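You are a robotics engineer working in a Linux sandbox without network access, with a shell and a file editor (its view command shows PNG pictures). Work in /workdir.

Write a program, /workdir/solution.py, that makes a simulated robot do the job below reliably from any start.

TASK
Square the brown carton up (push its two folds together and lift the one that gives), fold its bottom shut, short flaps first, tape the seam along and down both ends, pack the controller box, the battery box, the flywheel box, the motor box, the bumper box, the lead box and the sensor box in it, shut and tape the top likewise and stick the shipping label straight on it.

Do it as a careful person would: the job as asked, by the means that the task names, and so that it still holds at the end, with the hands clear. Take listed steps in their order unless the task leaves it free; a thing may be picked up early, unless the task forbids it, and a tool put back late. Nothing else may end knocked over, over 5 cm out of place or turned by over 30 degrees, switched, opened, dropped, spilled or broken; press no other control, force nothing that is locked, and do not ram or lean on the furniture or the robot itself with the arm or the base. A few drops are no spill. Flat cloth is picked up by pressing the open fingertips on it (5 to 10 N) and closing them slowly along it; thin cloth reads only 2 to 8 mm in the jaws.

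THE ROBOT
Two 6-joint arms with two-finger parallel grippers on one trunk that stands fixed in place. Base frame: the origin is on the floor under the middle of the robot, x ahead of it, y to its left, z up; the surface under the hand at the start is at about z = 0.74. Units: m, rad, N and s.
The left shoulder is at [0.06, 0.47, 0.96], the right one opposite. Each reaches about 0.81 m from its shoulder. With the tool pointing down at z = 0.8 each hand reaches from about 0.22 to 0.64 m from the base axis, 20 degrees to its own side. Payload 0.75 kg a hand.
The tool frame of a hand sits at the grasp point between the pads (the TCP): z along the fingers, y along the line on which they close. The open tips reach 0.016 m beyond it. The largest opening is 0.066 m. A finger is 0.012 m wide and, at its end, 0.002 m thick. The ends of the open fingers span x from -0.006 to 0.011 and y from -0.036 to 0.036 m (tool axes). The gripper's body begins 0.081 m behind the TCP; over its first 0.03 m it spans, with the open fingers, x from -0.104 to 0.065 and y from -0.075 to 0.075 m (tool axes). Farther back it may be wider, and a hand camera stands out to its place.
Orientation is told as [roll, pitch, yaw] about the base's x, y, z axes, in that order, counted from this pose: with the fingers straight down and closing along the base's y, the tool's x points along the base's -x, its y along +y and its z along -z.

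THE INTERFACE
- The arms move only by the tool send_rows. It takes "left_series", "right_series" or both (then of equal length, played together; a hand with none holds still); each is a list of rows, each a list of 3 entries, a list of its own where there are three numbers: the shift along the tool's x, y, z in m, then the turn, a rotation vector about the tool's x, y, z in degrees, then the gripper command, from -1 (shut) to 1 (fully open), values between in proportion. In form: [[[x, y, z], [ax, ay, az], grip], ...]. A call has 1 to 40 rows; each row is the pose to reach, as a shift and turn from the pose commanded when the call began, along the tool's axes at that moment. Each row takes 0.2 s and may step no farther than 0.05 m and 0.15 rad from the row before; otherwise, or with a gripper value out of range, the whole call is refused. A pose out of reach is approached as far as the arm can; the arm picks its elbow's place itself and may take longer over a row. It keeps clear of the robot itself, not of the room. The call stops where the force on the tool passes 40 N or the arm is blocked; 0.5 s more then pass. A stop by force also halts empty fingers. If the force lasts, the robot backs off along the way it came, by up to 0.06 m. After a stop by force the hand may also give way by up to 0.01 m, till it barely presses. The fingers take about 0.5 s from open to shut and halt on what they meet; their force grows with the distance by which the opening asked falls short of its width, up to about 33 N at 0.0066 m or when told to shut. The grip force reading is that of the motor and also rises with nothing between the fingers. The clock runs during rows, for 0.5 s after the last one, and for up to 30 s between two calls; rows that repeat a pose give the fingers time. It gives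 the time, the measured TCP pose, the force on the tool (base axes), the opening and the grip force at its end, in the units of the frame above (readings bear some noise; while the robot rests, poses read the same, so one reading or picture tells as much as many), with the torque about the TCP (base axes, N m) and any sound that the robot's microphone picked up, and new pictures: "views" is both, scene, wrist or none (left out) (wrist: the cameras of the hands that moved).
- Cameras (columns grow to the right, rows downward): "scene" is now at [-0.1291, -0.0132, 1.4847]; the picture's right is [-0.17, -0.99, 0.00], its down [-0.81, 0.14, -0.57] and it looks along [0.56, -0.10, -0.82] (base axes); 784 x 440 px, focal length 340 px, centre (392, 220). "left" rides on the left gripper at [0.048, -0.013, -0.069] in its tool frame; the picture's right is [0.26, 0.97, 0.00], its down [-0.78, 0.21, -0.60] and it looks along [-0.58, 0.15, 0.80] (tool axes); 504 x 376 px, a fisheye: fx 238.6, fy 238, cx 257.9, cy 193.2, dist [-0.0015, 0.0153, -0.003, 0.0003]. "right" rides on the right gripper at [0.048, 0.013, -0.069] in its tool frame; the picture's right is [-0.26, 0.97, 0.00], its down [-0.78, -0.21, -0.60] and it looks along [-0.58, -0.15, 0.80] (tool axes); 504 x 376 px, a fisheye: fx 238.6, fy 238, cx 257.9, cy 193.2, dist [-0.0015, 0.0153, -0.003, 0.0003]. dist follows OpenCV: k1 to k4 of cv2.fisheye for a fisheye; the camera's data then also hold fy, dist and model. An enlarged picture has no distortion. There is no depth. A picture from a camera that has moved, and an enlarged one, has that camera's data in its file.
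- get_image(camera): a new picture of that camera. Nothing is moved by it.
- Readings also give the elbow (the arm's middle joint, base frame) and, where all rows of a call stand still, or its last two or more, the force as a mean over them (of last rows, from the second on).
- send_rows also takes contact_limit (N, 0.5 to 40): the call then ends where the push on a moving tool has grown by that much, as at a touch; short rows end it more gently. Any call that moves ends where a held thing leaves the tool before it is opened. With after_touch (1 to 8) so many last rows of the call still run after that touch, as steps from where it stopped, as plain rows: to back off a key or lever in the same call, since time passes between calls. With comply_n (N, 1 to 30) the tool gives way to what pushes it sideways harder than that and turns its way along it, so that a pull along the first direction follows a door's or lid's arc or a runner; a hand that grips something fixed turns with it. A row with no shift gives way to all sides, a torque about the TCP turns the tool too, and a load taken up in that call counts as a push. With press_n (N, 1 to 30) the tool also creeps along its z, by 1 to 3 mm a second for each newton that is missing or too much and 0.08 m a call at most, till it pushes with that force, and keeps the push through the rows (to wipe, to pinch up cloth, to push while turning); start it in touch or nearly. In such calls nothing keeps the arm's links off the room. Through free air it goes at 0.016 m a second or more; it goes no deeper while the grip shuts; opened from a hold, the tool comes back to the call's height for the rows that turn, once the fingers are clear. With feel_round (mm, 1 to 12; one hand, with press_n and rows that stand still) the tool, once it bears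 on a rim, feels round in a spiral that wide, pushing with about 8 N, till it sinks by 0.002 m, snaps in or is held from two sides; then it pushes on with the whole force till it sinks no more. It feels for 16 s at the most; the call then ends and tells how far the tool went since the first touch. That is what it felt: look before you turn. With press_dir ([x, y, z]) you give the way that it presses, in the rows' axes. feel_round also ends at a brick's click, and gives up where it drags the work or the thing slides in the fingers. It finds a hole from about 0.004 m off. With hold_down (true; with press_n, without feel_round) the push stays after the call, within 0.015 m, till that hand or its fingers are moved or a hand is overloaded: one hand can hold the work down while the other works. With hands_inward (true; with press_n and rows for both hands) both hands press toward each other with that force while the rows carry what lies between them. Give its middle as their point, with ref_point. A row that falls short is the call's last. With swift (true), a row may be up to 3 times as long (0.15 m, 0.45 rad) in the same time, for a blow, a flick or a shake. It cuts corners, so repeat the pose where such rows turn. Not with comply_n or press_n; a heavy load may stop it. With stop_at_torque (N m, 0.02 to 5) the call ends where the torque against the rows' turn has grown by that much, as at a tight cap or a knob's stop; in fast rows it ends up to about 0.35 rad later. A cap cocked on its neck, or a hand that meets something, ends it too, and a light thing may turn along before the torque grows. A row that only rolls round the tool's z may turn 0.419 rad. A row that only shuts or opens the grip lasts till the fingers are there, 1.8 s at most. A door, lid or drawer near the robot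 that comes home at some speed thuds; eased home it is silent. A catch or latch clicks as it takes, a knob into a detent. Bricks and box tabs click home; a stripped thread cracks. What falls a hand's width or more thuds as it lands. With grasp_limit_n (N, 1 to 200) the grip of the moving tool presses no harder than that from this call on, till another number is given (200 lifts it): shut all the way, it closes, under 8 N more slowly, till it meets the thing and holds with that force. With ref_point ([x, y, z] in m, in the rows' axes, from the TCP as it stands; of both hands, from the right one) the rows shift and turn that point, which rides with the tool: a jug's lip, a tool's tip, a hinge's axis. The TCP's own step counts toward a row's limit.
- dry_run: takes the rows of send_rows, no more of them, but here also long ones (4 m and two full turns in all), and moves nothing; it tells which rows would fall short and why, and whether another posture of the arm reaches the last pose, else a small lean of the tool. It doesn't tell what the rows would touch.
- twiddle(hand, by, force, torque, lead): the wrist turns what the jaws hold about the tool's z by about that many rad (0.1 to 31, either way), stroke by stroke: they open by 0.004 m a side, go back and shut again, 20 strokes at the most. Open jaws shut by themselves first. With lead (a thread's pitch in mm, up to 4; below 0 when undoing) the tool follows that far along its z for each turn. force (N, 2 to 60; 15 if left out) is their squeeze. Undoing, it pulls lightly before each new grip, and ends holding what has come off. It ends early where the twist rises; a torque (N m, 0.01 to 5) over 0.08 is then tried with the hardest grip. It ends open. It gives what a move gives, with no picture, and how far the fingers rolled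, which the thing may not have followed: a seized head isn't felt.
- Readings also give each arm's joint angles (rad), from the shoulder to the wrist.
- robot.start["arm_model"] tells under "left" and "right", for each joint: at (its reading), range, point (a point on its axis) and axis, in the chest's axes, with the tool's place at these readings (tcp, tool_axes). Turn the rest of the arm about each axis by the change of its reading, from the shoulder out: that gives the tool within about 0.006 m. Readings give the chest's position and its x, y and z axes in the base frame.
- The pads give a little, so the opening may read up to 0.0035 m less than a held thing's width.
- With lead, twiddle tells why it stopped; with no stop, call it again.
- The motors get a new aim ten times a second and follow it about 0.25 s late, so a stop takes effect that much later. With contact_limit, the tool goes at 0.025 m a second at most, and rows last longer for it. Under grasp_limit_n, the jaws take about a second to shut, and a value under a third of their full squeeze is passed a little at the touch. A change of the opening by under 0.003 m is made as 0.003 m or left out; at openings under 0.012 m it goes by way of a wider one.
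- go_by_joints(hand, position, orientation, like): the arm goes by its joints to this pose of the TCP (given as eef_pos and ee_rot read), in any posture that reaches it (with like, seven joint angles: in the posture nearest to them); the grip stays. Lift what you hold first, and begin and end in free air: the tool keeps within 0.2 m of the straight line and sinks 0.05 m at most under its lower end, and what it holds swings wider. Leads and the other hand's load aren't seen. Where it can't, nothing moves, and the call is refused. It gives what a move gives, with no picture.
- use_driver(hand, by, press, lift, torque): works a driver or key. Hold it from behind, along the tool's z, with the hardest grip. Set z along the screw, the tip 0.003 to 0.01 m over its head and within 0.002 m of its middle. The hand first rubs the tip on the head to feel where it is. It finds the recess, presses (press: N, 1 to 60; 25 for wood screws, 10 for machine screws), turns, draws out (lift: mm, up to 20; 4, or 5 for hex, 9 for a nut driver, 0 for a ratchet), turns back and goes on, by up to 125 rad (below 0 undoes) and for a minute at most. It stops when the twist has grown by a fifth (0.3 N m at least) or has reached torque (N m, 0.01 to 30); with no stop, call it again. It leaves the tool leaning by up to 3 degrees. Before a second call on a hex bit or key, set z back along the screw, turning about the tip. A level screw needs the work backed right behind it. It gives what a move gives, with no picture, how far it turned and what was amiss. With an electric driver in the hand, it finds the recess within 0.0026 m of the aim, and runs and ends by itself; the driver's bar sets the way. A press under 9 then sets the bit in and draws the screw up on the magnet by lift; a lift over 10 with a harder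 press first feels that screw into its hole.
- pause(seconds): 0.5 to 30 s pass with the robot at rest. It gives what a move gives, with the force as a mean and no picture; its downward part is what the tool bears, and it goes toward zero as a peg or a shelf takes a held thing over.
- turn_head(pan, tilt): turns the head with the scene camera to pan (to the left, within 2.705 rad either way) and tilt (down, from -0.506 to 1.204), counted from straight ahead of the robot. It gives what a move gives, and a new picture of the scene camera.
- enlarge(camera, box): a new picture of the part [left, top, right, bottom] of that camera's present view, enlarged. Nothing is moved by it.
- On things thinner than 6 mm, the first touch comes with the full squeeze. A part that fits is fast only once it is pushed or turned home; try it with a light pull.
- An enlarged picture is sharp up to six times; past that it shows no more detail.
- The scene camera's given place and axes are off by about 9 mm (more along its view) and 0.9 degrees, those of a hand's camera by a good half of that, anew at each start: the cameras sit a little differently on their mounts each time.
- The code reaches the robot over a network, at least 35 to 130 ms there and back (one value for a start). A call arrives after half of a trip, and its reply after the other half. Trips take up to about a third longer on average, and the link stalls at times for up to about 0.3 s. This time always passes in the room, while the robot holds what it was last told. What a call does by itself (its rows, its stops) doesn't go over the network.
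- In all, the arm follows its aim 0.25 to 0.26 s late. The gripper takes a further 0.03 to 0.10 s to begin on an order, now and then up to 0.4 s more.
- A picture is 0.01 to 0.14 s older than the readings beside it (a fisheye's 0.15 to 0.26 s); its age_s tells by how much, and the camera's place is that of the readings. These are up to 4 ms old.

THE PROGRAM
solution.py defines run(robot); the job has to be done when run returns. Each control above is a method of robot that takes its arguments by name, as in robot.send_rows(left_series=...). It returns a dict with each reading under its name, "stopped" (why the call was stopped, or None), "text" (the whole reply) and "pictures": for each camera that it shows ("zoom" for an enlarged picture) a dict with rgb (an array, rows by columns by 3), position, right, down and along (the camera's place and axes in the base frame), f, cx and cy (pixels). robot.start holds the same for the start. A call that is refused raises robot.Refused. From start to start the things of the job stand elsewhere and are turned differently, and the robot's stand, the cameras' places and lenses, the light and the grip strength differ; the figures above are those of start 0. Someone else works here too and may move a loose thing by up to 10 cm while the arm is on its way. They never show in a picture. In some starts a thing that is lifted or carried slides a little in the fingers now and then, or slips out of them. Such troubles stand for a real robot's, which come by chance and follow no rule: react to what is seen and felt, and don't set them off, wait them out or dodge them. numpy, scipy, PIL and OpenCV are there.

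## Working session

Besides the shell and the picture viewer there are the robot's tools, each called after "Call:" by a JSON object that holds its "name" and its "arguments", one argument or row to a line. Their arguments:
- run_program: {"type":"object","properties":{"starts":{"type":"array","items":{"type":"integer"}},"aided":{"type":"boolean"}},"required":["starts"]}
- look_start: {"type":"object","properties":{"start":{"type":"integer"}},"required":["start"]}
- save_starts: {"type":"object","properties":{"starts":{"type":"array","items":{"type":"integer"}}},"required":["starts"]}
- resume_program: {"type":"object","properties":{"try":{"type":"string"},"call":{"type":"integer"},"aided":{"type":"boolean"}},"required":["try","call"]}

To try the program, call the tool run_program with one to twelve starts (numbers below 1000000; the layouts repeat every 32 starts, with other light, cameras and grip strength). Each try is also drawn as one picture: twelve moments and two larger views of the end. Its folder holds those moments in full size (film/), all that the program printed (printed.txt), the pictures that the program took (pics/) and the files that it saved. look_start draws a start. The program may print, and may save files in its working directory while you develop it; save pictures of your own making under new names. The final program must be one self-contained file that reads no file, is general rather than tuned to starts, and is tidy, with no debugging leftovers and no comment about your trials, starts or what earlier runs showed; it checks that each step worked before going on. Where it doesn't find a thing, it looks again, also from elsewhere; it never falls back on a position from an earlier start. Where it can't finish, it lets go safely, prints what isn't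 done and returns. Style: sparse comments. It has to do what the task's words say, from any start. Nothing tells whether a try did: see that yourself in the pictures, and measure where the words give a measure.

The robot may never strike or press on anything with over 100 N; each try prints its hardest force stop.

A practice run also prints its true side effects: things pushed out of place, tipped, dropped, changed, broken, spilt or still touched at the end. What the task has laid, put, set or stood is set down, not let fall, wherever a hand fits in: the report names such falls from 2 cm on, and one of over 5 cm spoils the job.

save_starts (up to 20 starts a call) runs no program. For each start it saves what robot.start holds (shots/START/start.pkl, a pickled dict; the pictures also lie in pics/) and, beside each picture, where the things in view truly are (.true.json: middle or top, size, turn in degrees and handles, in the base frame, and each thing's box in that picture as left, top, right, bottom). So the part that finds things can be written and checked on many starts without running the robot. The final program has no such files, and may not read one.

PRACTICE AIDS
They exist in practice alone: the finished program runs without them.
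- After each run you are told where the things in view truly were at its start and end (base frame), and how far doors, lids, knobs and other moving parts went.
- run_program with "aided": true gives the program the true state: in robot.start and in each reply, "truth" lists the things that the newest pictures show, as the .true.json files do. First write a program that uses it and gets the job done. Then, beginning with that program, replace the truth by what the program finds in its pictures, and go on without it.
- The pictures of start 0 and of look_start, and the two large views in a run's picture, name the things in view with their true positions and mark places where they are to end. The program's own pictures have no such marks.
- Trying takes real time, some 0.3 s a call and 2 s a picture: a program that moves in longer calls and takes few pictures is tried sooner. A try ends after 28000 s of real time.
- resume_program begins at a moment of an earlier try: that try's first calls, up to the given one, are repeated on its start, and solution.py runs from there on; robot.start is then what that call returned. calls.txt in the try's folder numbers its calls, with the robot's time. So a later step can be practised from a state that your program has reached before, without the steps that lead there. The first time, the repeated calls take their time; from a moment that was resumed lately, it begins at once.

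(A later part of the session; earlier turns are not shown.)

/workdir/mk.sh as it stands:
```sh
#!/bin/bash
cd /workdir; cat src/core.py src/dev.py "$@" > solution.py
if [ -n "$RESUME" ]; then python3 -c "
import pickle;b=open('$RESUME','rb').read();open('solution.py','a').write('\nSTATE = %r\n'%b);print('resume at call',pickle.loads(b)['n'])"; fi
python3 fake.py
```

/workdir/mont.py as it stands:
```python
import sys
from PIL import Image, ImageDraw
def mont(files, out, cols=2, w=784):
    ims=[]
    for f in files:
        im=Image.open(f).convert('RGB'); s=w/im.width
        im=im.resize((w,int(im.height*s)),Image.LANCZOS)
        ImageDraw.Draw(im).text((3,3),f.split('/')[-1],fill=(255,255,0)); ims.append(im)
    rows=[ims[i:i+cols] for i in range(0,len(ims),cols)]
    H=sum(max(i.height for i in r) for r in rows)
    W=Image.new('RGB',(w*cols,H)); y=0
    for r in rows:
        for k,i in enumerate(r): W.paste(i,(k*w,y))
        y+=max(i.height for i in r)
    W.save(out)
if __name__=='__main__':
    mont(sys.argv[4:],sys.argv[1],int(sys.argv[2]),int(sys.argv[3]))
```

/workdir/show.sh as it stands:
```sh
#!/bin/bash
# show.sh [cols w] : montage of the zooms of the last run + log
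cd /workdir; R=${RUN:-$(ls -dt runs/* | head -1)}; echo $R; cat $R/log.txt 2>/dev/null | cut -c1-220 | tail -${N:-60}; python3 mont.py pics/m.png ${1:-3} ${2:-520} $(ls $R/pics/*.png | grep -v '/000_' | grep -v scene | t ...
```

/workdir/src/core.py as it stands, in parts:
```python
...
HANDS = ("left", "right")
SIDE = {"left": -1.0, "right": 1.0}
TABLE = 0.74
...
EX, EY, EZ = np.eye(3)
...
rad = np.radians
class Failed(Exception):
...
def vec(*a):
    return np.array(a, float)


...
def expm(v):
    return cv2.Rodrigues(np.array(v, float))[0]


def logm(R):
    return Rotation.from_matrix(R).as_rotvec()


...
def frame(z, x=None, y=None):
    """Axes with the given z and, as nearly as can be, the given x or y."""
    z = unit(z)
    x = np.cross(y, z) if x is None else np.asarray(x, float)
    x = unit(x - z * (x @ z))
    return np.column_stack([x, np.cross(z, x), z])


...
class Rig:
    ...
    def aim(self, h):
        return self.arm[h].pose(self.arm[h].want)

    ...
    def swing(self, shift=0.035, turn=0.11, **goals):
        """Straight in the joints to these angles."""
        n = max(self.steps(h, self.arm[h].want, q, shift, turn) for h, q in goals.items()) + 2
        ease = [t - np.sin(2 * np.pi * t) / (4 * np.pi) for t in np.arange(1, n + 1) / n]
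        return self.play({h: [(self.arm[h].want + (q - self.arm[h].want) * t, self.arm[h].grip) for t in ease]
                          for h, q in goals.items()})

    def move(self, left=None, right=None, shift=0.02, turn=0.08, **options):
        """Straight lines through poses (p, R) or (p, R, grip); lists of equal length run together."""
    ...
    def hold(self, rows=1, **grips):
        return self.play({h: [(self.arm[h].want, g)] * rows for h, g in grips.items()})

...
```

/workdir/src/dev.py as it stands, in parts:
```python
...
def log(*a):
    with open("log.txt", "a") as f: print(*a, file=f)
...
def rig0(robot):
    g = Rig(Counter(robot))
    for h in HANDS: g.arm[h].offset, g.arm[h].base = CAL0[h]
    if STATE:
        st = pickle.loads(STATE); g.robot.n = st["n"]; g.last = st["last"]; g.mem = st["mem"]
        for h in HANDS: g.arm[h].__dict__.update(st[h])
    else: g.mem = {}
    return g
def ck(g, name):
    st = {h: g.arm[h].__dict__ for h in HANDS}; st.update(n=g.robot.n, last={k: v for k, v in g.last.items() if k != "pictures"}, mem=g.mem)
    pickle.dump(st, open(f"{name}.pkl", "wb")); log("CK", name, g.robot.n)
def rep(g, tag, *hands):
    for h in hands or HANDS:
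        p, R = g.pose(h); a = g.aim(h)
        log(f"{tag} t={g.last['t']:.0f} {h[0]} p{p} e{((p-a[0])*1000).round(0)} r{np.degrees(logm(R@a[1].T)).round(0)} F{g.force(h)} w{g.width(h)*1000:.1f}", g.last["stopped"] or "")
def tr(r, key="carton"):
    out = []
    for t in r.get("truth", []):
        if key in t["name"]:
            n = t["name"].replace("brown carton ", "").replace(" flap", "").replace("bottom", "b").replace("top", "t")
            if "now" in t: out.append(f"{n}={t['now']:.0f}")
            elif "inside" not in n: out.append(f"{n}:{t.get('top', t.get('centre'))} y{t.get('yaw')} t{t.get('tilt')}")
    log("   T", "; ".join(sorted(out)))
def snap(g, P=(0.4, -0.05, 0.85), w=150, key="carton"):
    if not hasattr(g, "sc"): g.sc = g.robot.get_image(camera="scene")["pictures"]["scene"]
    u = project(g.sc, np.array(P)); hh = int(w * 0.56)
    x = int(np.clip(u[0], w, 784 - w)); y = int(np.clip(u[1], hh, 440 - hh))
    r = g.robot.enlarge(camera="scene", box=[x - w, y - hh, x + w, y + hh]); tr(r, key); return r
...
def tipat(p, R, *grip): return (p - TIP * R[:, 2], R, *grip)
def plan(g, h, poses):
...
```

View /workdir/pics/m.png

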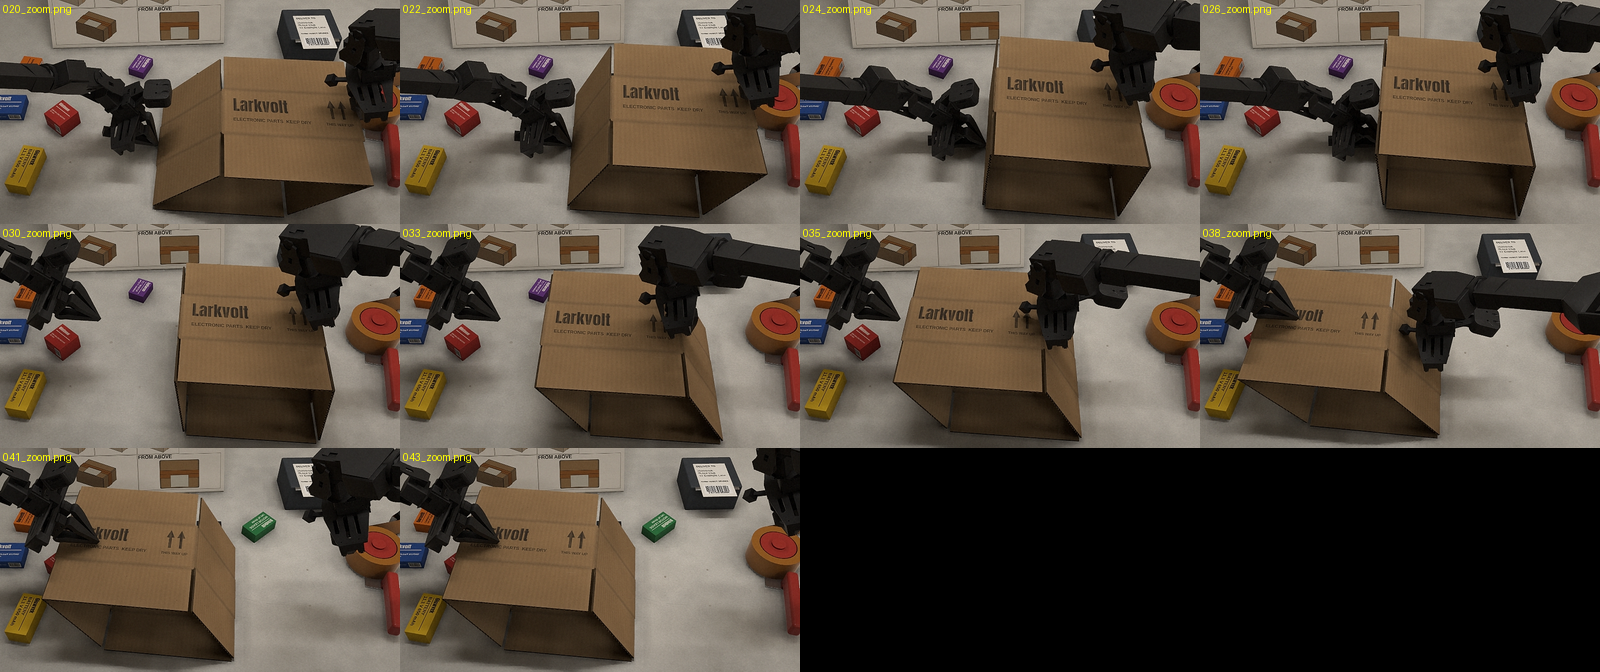

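```bash
cd /workdir && cat > exp/e14.py <<'E'
def run(robot):
    g = rig0(robot); robot = g.robot
    a = rad(-94.4); u = vec(np.cos(a), np.sin(a), 0); v = vec(-u[1], u[0], 0)
    o = vec(0.402, -0.029, TABLE) - 0.12 * u
    def tool(h, lean): return frame(-EZ * np.cos(rad(lean)) - SIDE[h] * u * np.sin(rad(lean)), x=-u)
    lp, lR = g.aim("left"); g.move(left=(lp + 0.12 * EZ - 0.05 * u, lR))
    def pose(al, down, back):
        A = o + u * (0.13 + back); e = u * np.cos(rad(al)) + EZ * np.sin(rad(al))
        C = A + 0.244 * u + 0.17 * e + 0.008 * EZ
        R = tool("right", np.interp(al, [90, 110, 140, 160], [-27, -42, -42, -25]))
        return tipat(C + R @ vec(-0.011, 0, 0.014) - down * EZ, R)
    for als in ([100, 110], [120], [130], [140], [150], [160], [168]):
        g.move(right=[pose(al, np.interp(al, [110, 140], [0.012, 0.004]), np.interp(al, [110, 160], [0, 0.02])) for al in als], shift=0.008); rep(g, f"a{als[-1]}", "right"); snap(g)
    for als in ([160, 150, 140, 130], [120, 110], [100, 90]):
        g.move(right=[pose(al, -0.003, 0.02) for al in als], shift=0.01); tr(g.last)
    p, R = g.aim("right"); g.move(right=(p + 0.05 * u + 0.05 * EZ, R)); snap(g)
    for k in range(3): g.last = robot.pause(seconds=20); tr(g.last)
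    ck(g, "square")
E
RESUME=runs/019_start0/a90.pkl ./mk.sh exp/e14.py
```

```text
resume at call 26
fake ok 12 calls 53 s
```

Call:
{"name": "resume_program", "arguments": {
  "try": "019_start0",
  "call": 26,
  "aided": true
}}

```text
start 0: the program ran to its end; ended at 114 s after 24 calls; force stops 0; side effects: none; picture: runs/020_start0/film.png
truly, at the start (base frame, m): controller box middle [0.504, 0.351, 0.752], turned -90.0 degrees; brown carton inside top [0.357, -0.026, 0.828], turned -94.0 degrees; battery box middle [0.346, 0.275, 0.756], turned 169.0 degrees; flywheel box middle [0.573, -0.086, 0.75], turned 89.0 degrees; motor box middle [0.469, 0.225, 0.759], turned -131.0 degrees; bumper box middle [0.613, 0.326, 0.754], turned -10.0 degrees; lead box middle [0.589, -0.2, 0.753], turned 131.0 degrees; sensor box middle [0.63, 0.07, 0.751], turned 156.0 degrees; shipping label middle [0.682, -0.331, 0.815], turned -88.0 degrees; brown carton front bottom flap middle [0.308, -0.022, 0.742], turned to 0.0 degrees (shut 90.0, open 0.0); brown carton back bottom flap middle [0.295, -0.191, 0.752], turned to 0.0 degrees (shut 90.0, open 0.0); brown carton left bottom flap middle [0.315, 0.013, 0.749], turned to 0.0 degrees (shut 90.0, open 0.0); brown carton back wall middle [0.388, -0.199, 0.752], turned to 178.0 degrees (shut 90.0, open 0.0); brown carton left wall middle [0.404, 0.006, 0.749], turned to 2.0 degrees (shut 90.0, open 0.0); brown carton left top flap middle [0.494, -0.001, 0.749], turned to 0.0 degrees (shut 90.0, open 0.0); brown carton front top flap middle [0.495, -0.037, 0.742], turned to 0.0 degrees (shut 90.0, open 0.0)
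truly, at the end (base frame, m): brown carton middle [0.403, -0.082, 0.742], turned -97.0 degrees; controller box middle [0.504, 0.351, 0.752], turned -90.0 degrees; brown carton inside top [0.359, -0.077, 0.828], turned -97.0 degrees; battery box middle [0.346, 0.275, 0.756], turned 169.0 degrees; motor box middle [0.469, 0.225, 0.759], turned -131.0 degrees; bumper box middle [0.613, 0.326, 0.754], turned -10.0 degrees; sensor box middle [0.63, 0.07, 0.751], turned 156.0 degrees; shipping label middle [0.682, -0.331, 0.815], turned -88.0 degrees; brown carton right wall middle [0.389, -0.203, 0.829], turned to 90.3 degrees (shut 90.0, open 0.0); brown carton right top flap middle [0.478, -0.213, 0.829], turned to -0.0 degrees (shut 90.0, open 0.0); brown carton right bottom flap middle [0.299, -0.192, 0.829], turned to -0.0 degrees (shut 90.0, open 0.0); red tape gun middle [0.462, -0.432, 0.769], turned -13.0 degrees; brown carton left wall middle [0.418, 0.039, 0.829], turned to 90.3 degrees (shut 90.0, open 0.0); brown carton left bottom flap middle [0.329, 0.05, 0.829], turned to -0.0 degrees (shut 90.0, open 0.0); brown carton left top flap middle [0.507, 0.028, 0.829], turned to -0.0 degrees (shut 90.0, open 0.0); brown carton back wall middle [0.403, -0.081, 0.915], turned to 89.7 degrees (shut 90.0, open 0.0)
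truly, parts that move: brown carton front bottom flap turns from 90 (shut) to 0 (open) degrees: 0 at the start, 0 to 0.1 on the way, 0.1 at the end; brown carton back bottom flap turns from 90 (shut) to 0 (open) degrees: 0 at the start, 0 to 0 on the way, 0 at the end; brown carton left bottom flap turns from 90 (shut) to 0 (open) degrees: 0 at the start, 0 to 0 on the way, -0 at the end; brown carton back wall turns from 90 (shut) to 0 (open) degrees: 178 at the start, 45 to 178 on the way, 89.7 at the end; brown carton left wall turns from 90 (shut) to 0 (open) degrees: 2 at the start, 2 to 97.1 on the way, 90.3 at the end; brown carton left top flap turns from 90 (shut) to 0 (open) degrees: 0 at the start, 0 to 0 on the way, -0 at the end; brown carton front top flap turns from 90 (shut) to 0 (open) degrees: 0 at the start, 0 to 0.2 on the way, 0.2 at the end; brown carton back top flap turns from 90 (shut) to 0 (open) degrees: 0 at the start, 0 to 0 on the way, 0 at the end
```

```bash
cd /workdir && N=52 ./show.sh 4 400
```

```text
runs/020_start0
a110 t=36 r p[ 0.392 -0.228  0.918] e[ 5.  3. 14.] r[ 1. -3. -0.] F[-3.1 -0.4 10.5] w0.0 
   T back b=0; back t=0; back wall=72; brown carton:[0.395, -0.155, 0.742] y-94.0 t0; right b=-0; right t=-0; right wall=108
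a120 t=37 r p[ 0.393 -0.204  0.909] e[ 5.  4. 14.] r[ 1. -3. -0.] F[-0.1  1.3 11.1] w0.0 
   T back b=0; back t=0; back wall=63; brown carton:[0.395, -0.155, 0.742] y-94.0 t0; right b=-0; right t=-0; right wall=117
a130 t=39 r p[ 0.392 -0.185  0.888] e[3. 3. 7.] r[ 0. -2. -0.] F[-2.9 -2.8  2.5] w0.0 
   T back b=0; back t=0; back wall=50; brown carton:[0.393, -0.17, 0.742] y-94.0 t0; right b=-0; right t=-0; right wall=130
a140 t=40 r p[ 0.397 -0.171  0.879] e[ 6. -0. 17.] r[ 0. -2. -1.] F[-6.1 -9.  13.6] w0.0 
   T back b=0; back t=0; back wall=45; brown carton:[0.396, -0.166, 0.742] y-94.0 t0; right b=-0; right t=-0; right wall=135
a150 t=41 r p[ 0.399 -0.156  0.861] e[ 8.  4. 24.] r[ 2. -3. -1.] F[0.6 0.1 1.9] w0.0 
   T back wall=45; brown carton:[0.402, -0.129, 0.742] y-94.0 t0; front b=0; front t=0; right b=-0; right t=-0; right wall=135
a160 t=43 r p[ 0.4   -0.151  0.826] e[ 8.  1. 17.] r[ 1. -2. -1.] F[1.4 0.4 8.4] w0.0 
   T back wall=45; brown carton:[0.405, -0.089, 0.742] y-95.0 t0; front b=0; front t=0; right b=-0; right t=-0; right wall=135
a168 t=44 r p[ 0.408 -0.142  0.822] e[15.  3. 36.] r[ 2. -3. -1.] F[ -7.6 -12.6  27.8] w0.0 
   T back wall=45; brown carton:[0.411, -0.075, 0.742] y-97.0 t0; front b=0; front t=0; right b=-0; right t=-0; right wall=135
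   T back b=0; back t=0; back wall=71; brown carton:[0.403, -0.082, 0.742] y-97.0 t0; right b=-0; right t=-0; right wall=109
   T back b=0; back t=0; back wall=89; brown carton:[0.403, -0.082, 0.742] y-97.0 t0; right b=-0; right t=-0; right wall=91
   T back t=0; back wall=90; brown carton:[0.403, -0.082, 0.742] y-97.0 t0; right b=-0; right t=-0; right wall=90
   T brown carton:[0.403, -0.082, 0.742] y-97.0 t0; left b=-0; left wall=90; right b=-0; right t=-0; right wall=90
   T brown carton:[0.403, -0.082, 0.742] y-97.0 t0; left b=-0; left wall=90; right b=-0; right t=-0; right wall=90
   T brown carton:[0.403, -0.082, 0.742] y-97.0 t0; left b=-0; left wall=90; right b=-0; right t=-0; right wall=90
   T brown carton:[0.403, -0.082, 0.742] y-97.0 t0; left b=-0; left wall=90; right b=-0; right t=-0; right wall=90
CK square 50
```

View /workdir/pics/m.png

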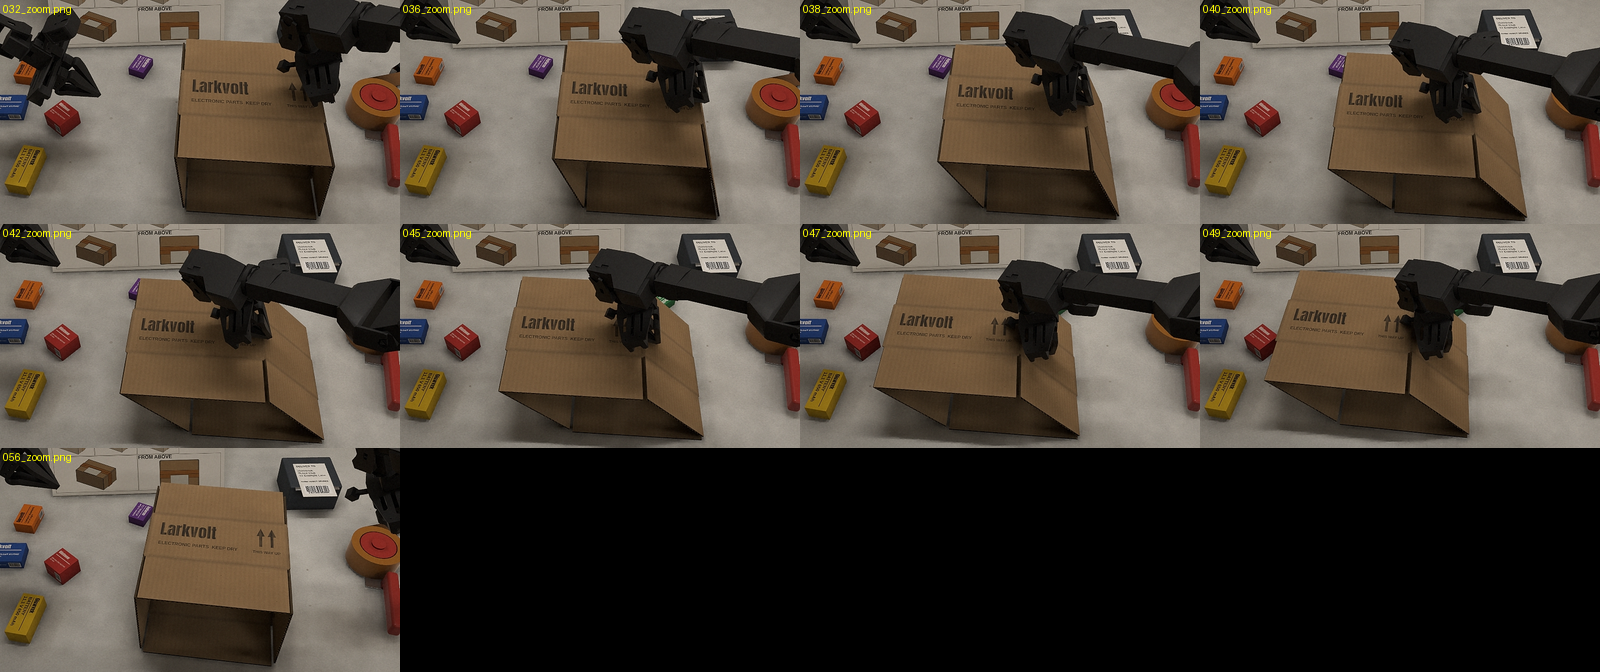

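```bash
cd /workdir
cat > exp/e14.py <<'E'
def run(robot):
    g = rig0(robot); robot = g.robot
    a = rad(-94.4); u = vec(np.cos(a), np.sin(a), 0); v = vec(-u[1], u[0], 0)
    o = vec(0.402, -0.029, TABLE) - 0.12 * u
    def tool(h, lean): return frame(-EZ * np.cos(rad(lean)) - SIDE[h] * u * np.sin(rad(lean)), x=-u)
    lp, lR = g.aim("left"); g.move(left=(lp + 0.12 * EZ - 0.05 * u, lR))
    def pose(al, down, back):
        A = o + u * (0.13 + back); e = u * np.cos(rad(al)) + EZ * np.sin(rad(al))
        C = A + 0.244 * u + 0.17 * e + 0.008 * EZ
        R = tool("right", np.interp(al, [90, 110, 140, 160], [-27, -42, -42, -25]))
        return tipat(C + R @ vec(-0.011, 0, 0.014) - down * EZ, R)
    def rel(top):
        out = []
        for al in range(top, 59, -10):
            g.move(right=pose(al, 0.004 if al > 90 else 0, 0.0), shift=0.01); out.append((al, [t["now"] for t in g.last["truth"] if t["name"].endswith("right wall")][0]))
        log(out)
    snap(g); g.last = robot.pause(seconds=20); tr(g.last); rel(90)
    g.move(right=[pose(al, np.interp(al, [80, 100], [0, 0.012]), 0) for al in range(70, 121, 10)], shift=0.008); tr(g.last)
    g.last = robot.pause(seconds=10); tr(g.last); rel(110); snap(g)
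E
RESUME=runs/019_start0/a90.pkl ./mk.sh exp/e14.py | head -1
```

```text
resume at call 26Exception ignored on flushing sys.stdout:
BrokenPipeError: [Errno 32] Broken pipe
```

Call:
{"name": "resume_program", "arguments": {
  "try": "019_start0",
  "call": 26,
  "aided": true
}}

```text
start 0: the program ran to its end; ended at 83 s after 17 calls; force stops 0; side effects: none; picture: runs/021_start0/film.png
truly, at the start (base frame, m): controller box middle [0.504, 0.351, 0.752], turned -90.0 degrees; brown carton inside top [0.357, -0.026, 0.828], turned -94.0 degrees; battery box middle [0.346, 0.275, 0.756], turned 169.0 degrees; flywheel box middle [0.573, -0.086, 0.75], turned 89.0 degrees; motor box middle [0.469, 0.225, 0.759], turned -131.0 degrees; bumper box middle [0.613, 0.326, 0.754], turned -10.0 degrees; lead box middle [0.589, -0.2, 0.753], turned 131.0 degrees; sensor box middle [0.63, 0.07, 0.751], turned 156.0 degrees; shipping label middle [0.682, -0.331, 0.815], turned -88.0 degrees; brown carton front bottom flap middle [0.308, -0.022, 0.742], turned to 0.0 degrees (shut 90.0, open 0.0); brown carton back bottom flap middle [0.295, -0.191, 0.752], turned to 0.0 degrees (shut 90.0, open 0.0); brown carton left bottom flap middle [0.315, 0.013, 0.749], turned to 0.0 degrees (shut 90.0, open 0.0); brown carton back wall middle [0.388, -0.199, 0.752], turned to 178.0 degrees (shut 90.0, open 0.0); brown carton left wall middle [0.404, 0.006, 0.749], turned to 2.0 degrees (shut 90.0, open 0.0); brown carton left top flap middle [0.494, -0.001, 0.749], turned to 0.0 degrees (shut 90.0, open 0.0); brown carton front top flap middle [0.495, -0.037, 0.742], turned to 0.0 degrees (shut 90.0, open 0.0)
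truly, at the end (base frame, m): brown carton middle [0.397, -0.113, 0.742], turned -94.0 degrees; controller box middle [0.504, 0.351, 0.752], turned -90.0 degrees; brown carton inside top [0.352, -0.11, 0.828], turned -94.0 degrees; battery box middle [0.346, 0.275, 0.756], turned 169.0 degrees; flywheel box middle [0.573, -0.086, 0.75], turned 89.0 degrees; motor box middle [0.469, 0.225, 0.759], turned -131.0 degrees; bumper box middle [0.613, 0.326, 0.754], turned -10.0 degrees; lead box middle [0.589, -0.2, 0.753], turned 131.0 degrees; sensor box middle [0.63, 0.07, 0.751], turned 156.0 degrees; shipping label middle [0.682, -0.331, 0.815], turned -88.0 degrees; brown carton back wall middle [0.387, -0.245, 0.852], turned to 141.3 degrees (shut 90.0, open 0.0); brown carton right bottom flap middle [0.293, -0.293, 0.795], turned to -0.0 degrees (shut 90.0, open 0.0); brown carton back bottom flap middle [0.294, -0.238, 0.852], turned to 0.0 degrees (shut 90.0, open 0.0); brown carton back top flap middle [0.481, -0.252, 0.852], turned to 0.0 degrees (shut 90.0, open 0.0); red tape gun middle [0.462, -0.432, 0.769], turned -13.0 degrees; brown carton front bottom flap middle [0.303, -0.106, 0.742], turned to 0.1 degrees (shut 90.0, open 0.0)
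truly, parts that move: brown carton front bottom flap turns from 90 (shut) to 0 (open) degrees: 0 at the start, 0 to 0.1 on the way, 0.1 at the end; brown carton back bottom flap turns from 90 (shut) to 0 (open) degrees: 0 at the start, 0 to 0 on the way, 0 at the end; brown carton left bottom flap turns from 90 (shut) to 0 (open) degrees: 0 at the start, 0 to 0 on the way, 0 at the end; brown carton back wall turns from 90 (shut) to 0 (open) degrees: 178 at the start, 83.7 to 178 on the way, 141.3 at the end; brown carton left wall turns from 90 (shut) to 0 (open) degrees: 2 at the start, 2 to 95.9 on the way, 38.7 at the end; brown carton left top flap turns from 90 (shut) to 0 (open) degrees: 0 at the start, 0 to 0 on the way, 0 at the end; brown carton front top flap turns from 90 (shut) to 0 (open) degrees: 0 at the start, 0 to 0.2 on the way, 0.2 at the end; brown carton right wall turns from 90 (shut) to 0 (open) degrees: 95.9 at the start, 38.7 to 96.3 on the way, 38.7 at the end
```

```bash
cd /workdir && N=52 ./show.sh 4 400
```

```text
runs/021_start0
   T back b=0; back t=0; back wall=84; brown carton:[0.395, -0.155, 0.742] y-94.0 t0; front b=0; front t=0; right b=-0; right wall=96
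   T back b=0; back t=0; back wall=84; brown carton:[0.395, -0.155, 0.742] y-94.0 t0; front b=0; front t=0; right b=-0; right wall=96
[(90, 62.4), (80, 38.7), (70, 38.7), (60, 38.7)]
   T back b=0; back t=0; back wall=141; brown carton:[0.397, -0.113, 0.742] y-94.0 t0; left b=0; left t=0; left wall=39; right b=-0; right wall=39
   T back b=0; back t=0; back wall=141; brown carton:[0.397, -0.113, 0.742] y-94.0 t0; left b=0; left t=0; left wall=39; right b=-0; right wall=39
[(110, 38.7), (100, 38.7), (90, 38.7), (80, 38.7), (70, 38.7), (60, 38.7)]
   T back b=0; back t=0; back wall=141; brown carton:[0.397, -0.113, 0.742] y-94.0 t0; front b=0; right b=-0
```

```bash
cd /workdir
tail -2 runs/020_start0/calls.txt; cat >> src/dev.py <<'E'
HALF = vec(0.124, 0.089, 0.0505)
def carry_paths(g, a, b, turn, axis, off, line, pitch, lift, squeeze=0.009, n=18):
    """a, b: (centre, K); axis: world unit vector at the start pointing from the left hand to the right; off, line: world at the start"""
    half = abs(a[1].T @ axis) @ HALF
    rest = logm(b[1] @ (expm(axis * turn) @ a[1]).T)
    out = {}
    for h in HANDS:
        best = (-9,)
        for flip in (1, -1):
            def at(t, gap, up=0.0):
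                s = np.clip((t - 0.12) / 0.76, 0, 1)
                Q = expm(rest * s) @ expm(axis * turn * s)
                c = a[0] + (b[0] - a[0]) * s + EZ * (lift * min(1, t / 0.2, (1 - t) / 0.2) + up)
                y = Q @ line; inward = -SIDE[h] * (Q @ axis)
                side = Q @ np.cross(axis, line)
                k = pitch[0] + (pitch[1] - pitch[0]) * s
                z = inward * np.cos(k) - side * np.sin(k)
                return tipat(c + Q @ off - inward * (half + gap), frame(z, y=flip * y))
            P = [at(0, 0.035, 0.06), at(0, 0.03), at(0, 0.005)] + [at(t, -squeeze) for t in np.linspace(0, 1, n)] + [at(1, 0.02), at(1, 0.035, 0.06)]
            m, Q = plan(g, h, P)
            if Q is None: continue
            low = min(min((p + R @ vec(x, y, -0.09))[2] for x, y in ((-0.115, 0), (0.065, 0), (0, 0.075), (0, -0.075))) for p, R in P) - TABLE
            score = min(m, 0.3) + 3 * min(low, 0.07) + 0.2 * min(np.abs(np.array(Q)[:, 4]).min(), 0.4)
            log(h, flip, round(m, 2), round(low, 3), np.abs(np.array(Q)[:, 4]).min().round(2))
            if score > best[0]: best = (score, P, Q)
        if len(best) < 2: raise Failed("no carry " + h)
        out[h] = best
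    return out
def carry(g, *args, **k):
    o = carry_paths(g, *args, **k); P = {h: o[h][1] for h in HANDS}
    g.hold(left=1, right=1)
    g.swing(**{h: o[h][2][0] for h in HANDS})
    g.move(**{h: P[h][1:3] for h in HANDS}); rep(g, "near")
    g.move(**{h: P[h][3] for h in HANDS}, shift=0.004); rep(g, "grip"); snap(g)
    g.move(**{h: P[h][4:12] for h in HANDS}, shift=0.015); rep(g, "mid"); snap(g)
    g.move(**{h: P[h][12:-2] for h in HANDS}, shift=0.012); rep(g, "end"); snap(g)
    g.move(**{h: P[h][-2:] for h in HANDS}, shift=0.008); snap(g)
def parts(g):
    for t in g.last["truth"]:
        if "carton" in t["name"]: log("   ", {k: v for k, v in t.items() if k in ("name", "centre", "top", "yaw", "tilt", "now", "axis", "pivot")})
E
cat > exp/e15.py <<'E'
def dirs(deg): return vec(np.cos(rad(deg)), np.sin(rad(deg)), 0)
def run(robot):
    g = rig0(robot); robot = g.robot
    p, R = g.aim("right"); g.move(right=(p + 0.08 * EZ + vec(0, -0.04, 0), R))
    u = dirs(-97); v = np.cross(EZ, u)
    K0 = np.column_stack([u, -EZ, v]); c0 = vec(0.403, -0.082, 0.829)
    def standing(deg): return np.column_stack([dirs(deg), np.cross(-EZ, dirs(deg)), -EZ])
    c1 = vec(0.36, -0.08, 0.8765)
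    carry(g, (c0, K0), (c1, standing(-130)), rad(-90), u, 0.03 * EZ, v, (rad(5), rad(-15)), 0.06)
    parts(g); ck(g, "stood")
    c2 = vec(0.38, -0.13, 0.8765)
    carry(g, (c1, standing(-130)), (c2, standing(-158)), 0, dirs(-40), 0.0 * EZ, dirs(50), (rad(20), rad(20)), 0.015)
    parts(g); ck(g, "yawed")
E
RESUME=runs/020_start0/square.pkl ./mk.sh exp/e15.py; grep -v "t=\|{\| T " /tmp/fake/log.txt
```

```text
49 93.8 s pause
50 114.3 s pause
resume at call 50
Traceback (most recent call last):
  File "/workdir/fake.py", line 31, in <module>
    try: S['run'](r); print('fake ok',r.n,'calls',round(r.now['t']),'s')
         ~~~~~~~~^^^
  File "<string>", line 399, in run
  File "<string>", line 387, in carry
  File "<string>", line 239, in move
Failed: the left hand cannot reach [0.482 0.026 0.876]

left 1 -0.01 0.061 1.26
left -1 -0.01 0.014 1.26
right 1 0.05 0.014 1.36
right -1 0.05 0.062 1.36
```

```bash
cd /workdir && sed -i 's/c1 = vec(0.36, -0.08, 0.8765)/c1 = vec(0.35, -0.10, 0.8765)/; s/standing(-130)/standing(-122)/g; s/dirs(-40), 0.0 \* EZ, dirs(50), (rad(20), rad(20))/dirs(-32), 0.0 * EZ, dirs(58), (rad(30), rad(25))/' exp/e15.py; RESUME=runs/020_start0/square.pkl ./mk.sh exp/e15.py; grep -v "t=\|{\| T " /tmp/fake/log.txt
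```

```text
resume at call 50
Traceback (most recent call last):
  File "/workdir/fake.py", line 31, in <module>
    try: S['run'](r); print('fake ok',r.n,'calls',round(r.now['t']),'s')
         ~~~~~~~~^^^
  File "<string>", line 399, in run
  File "<string>", line 386, in carry
  File "<string>", line 239, in move
Failed: the right hand cannot reach [ 0.303 -0.224  0.876]

left 1 0.19 0.062 1.26
left -1 0.19 0.014 1.26
right 1 -0.15 0.014 1.36
right -1 -0.15 0.062 1.36
```

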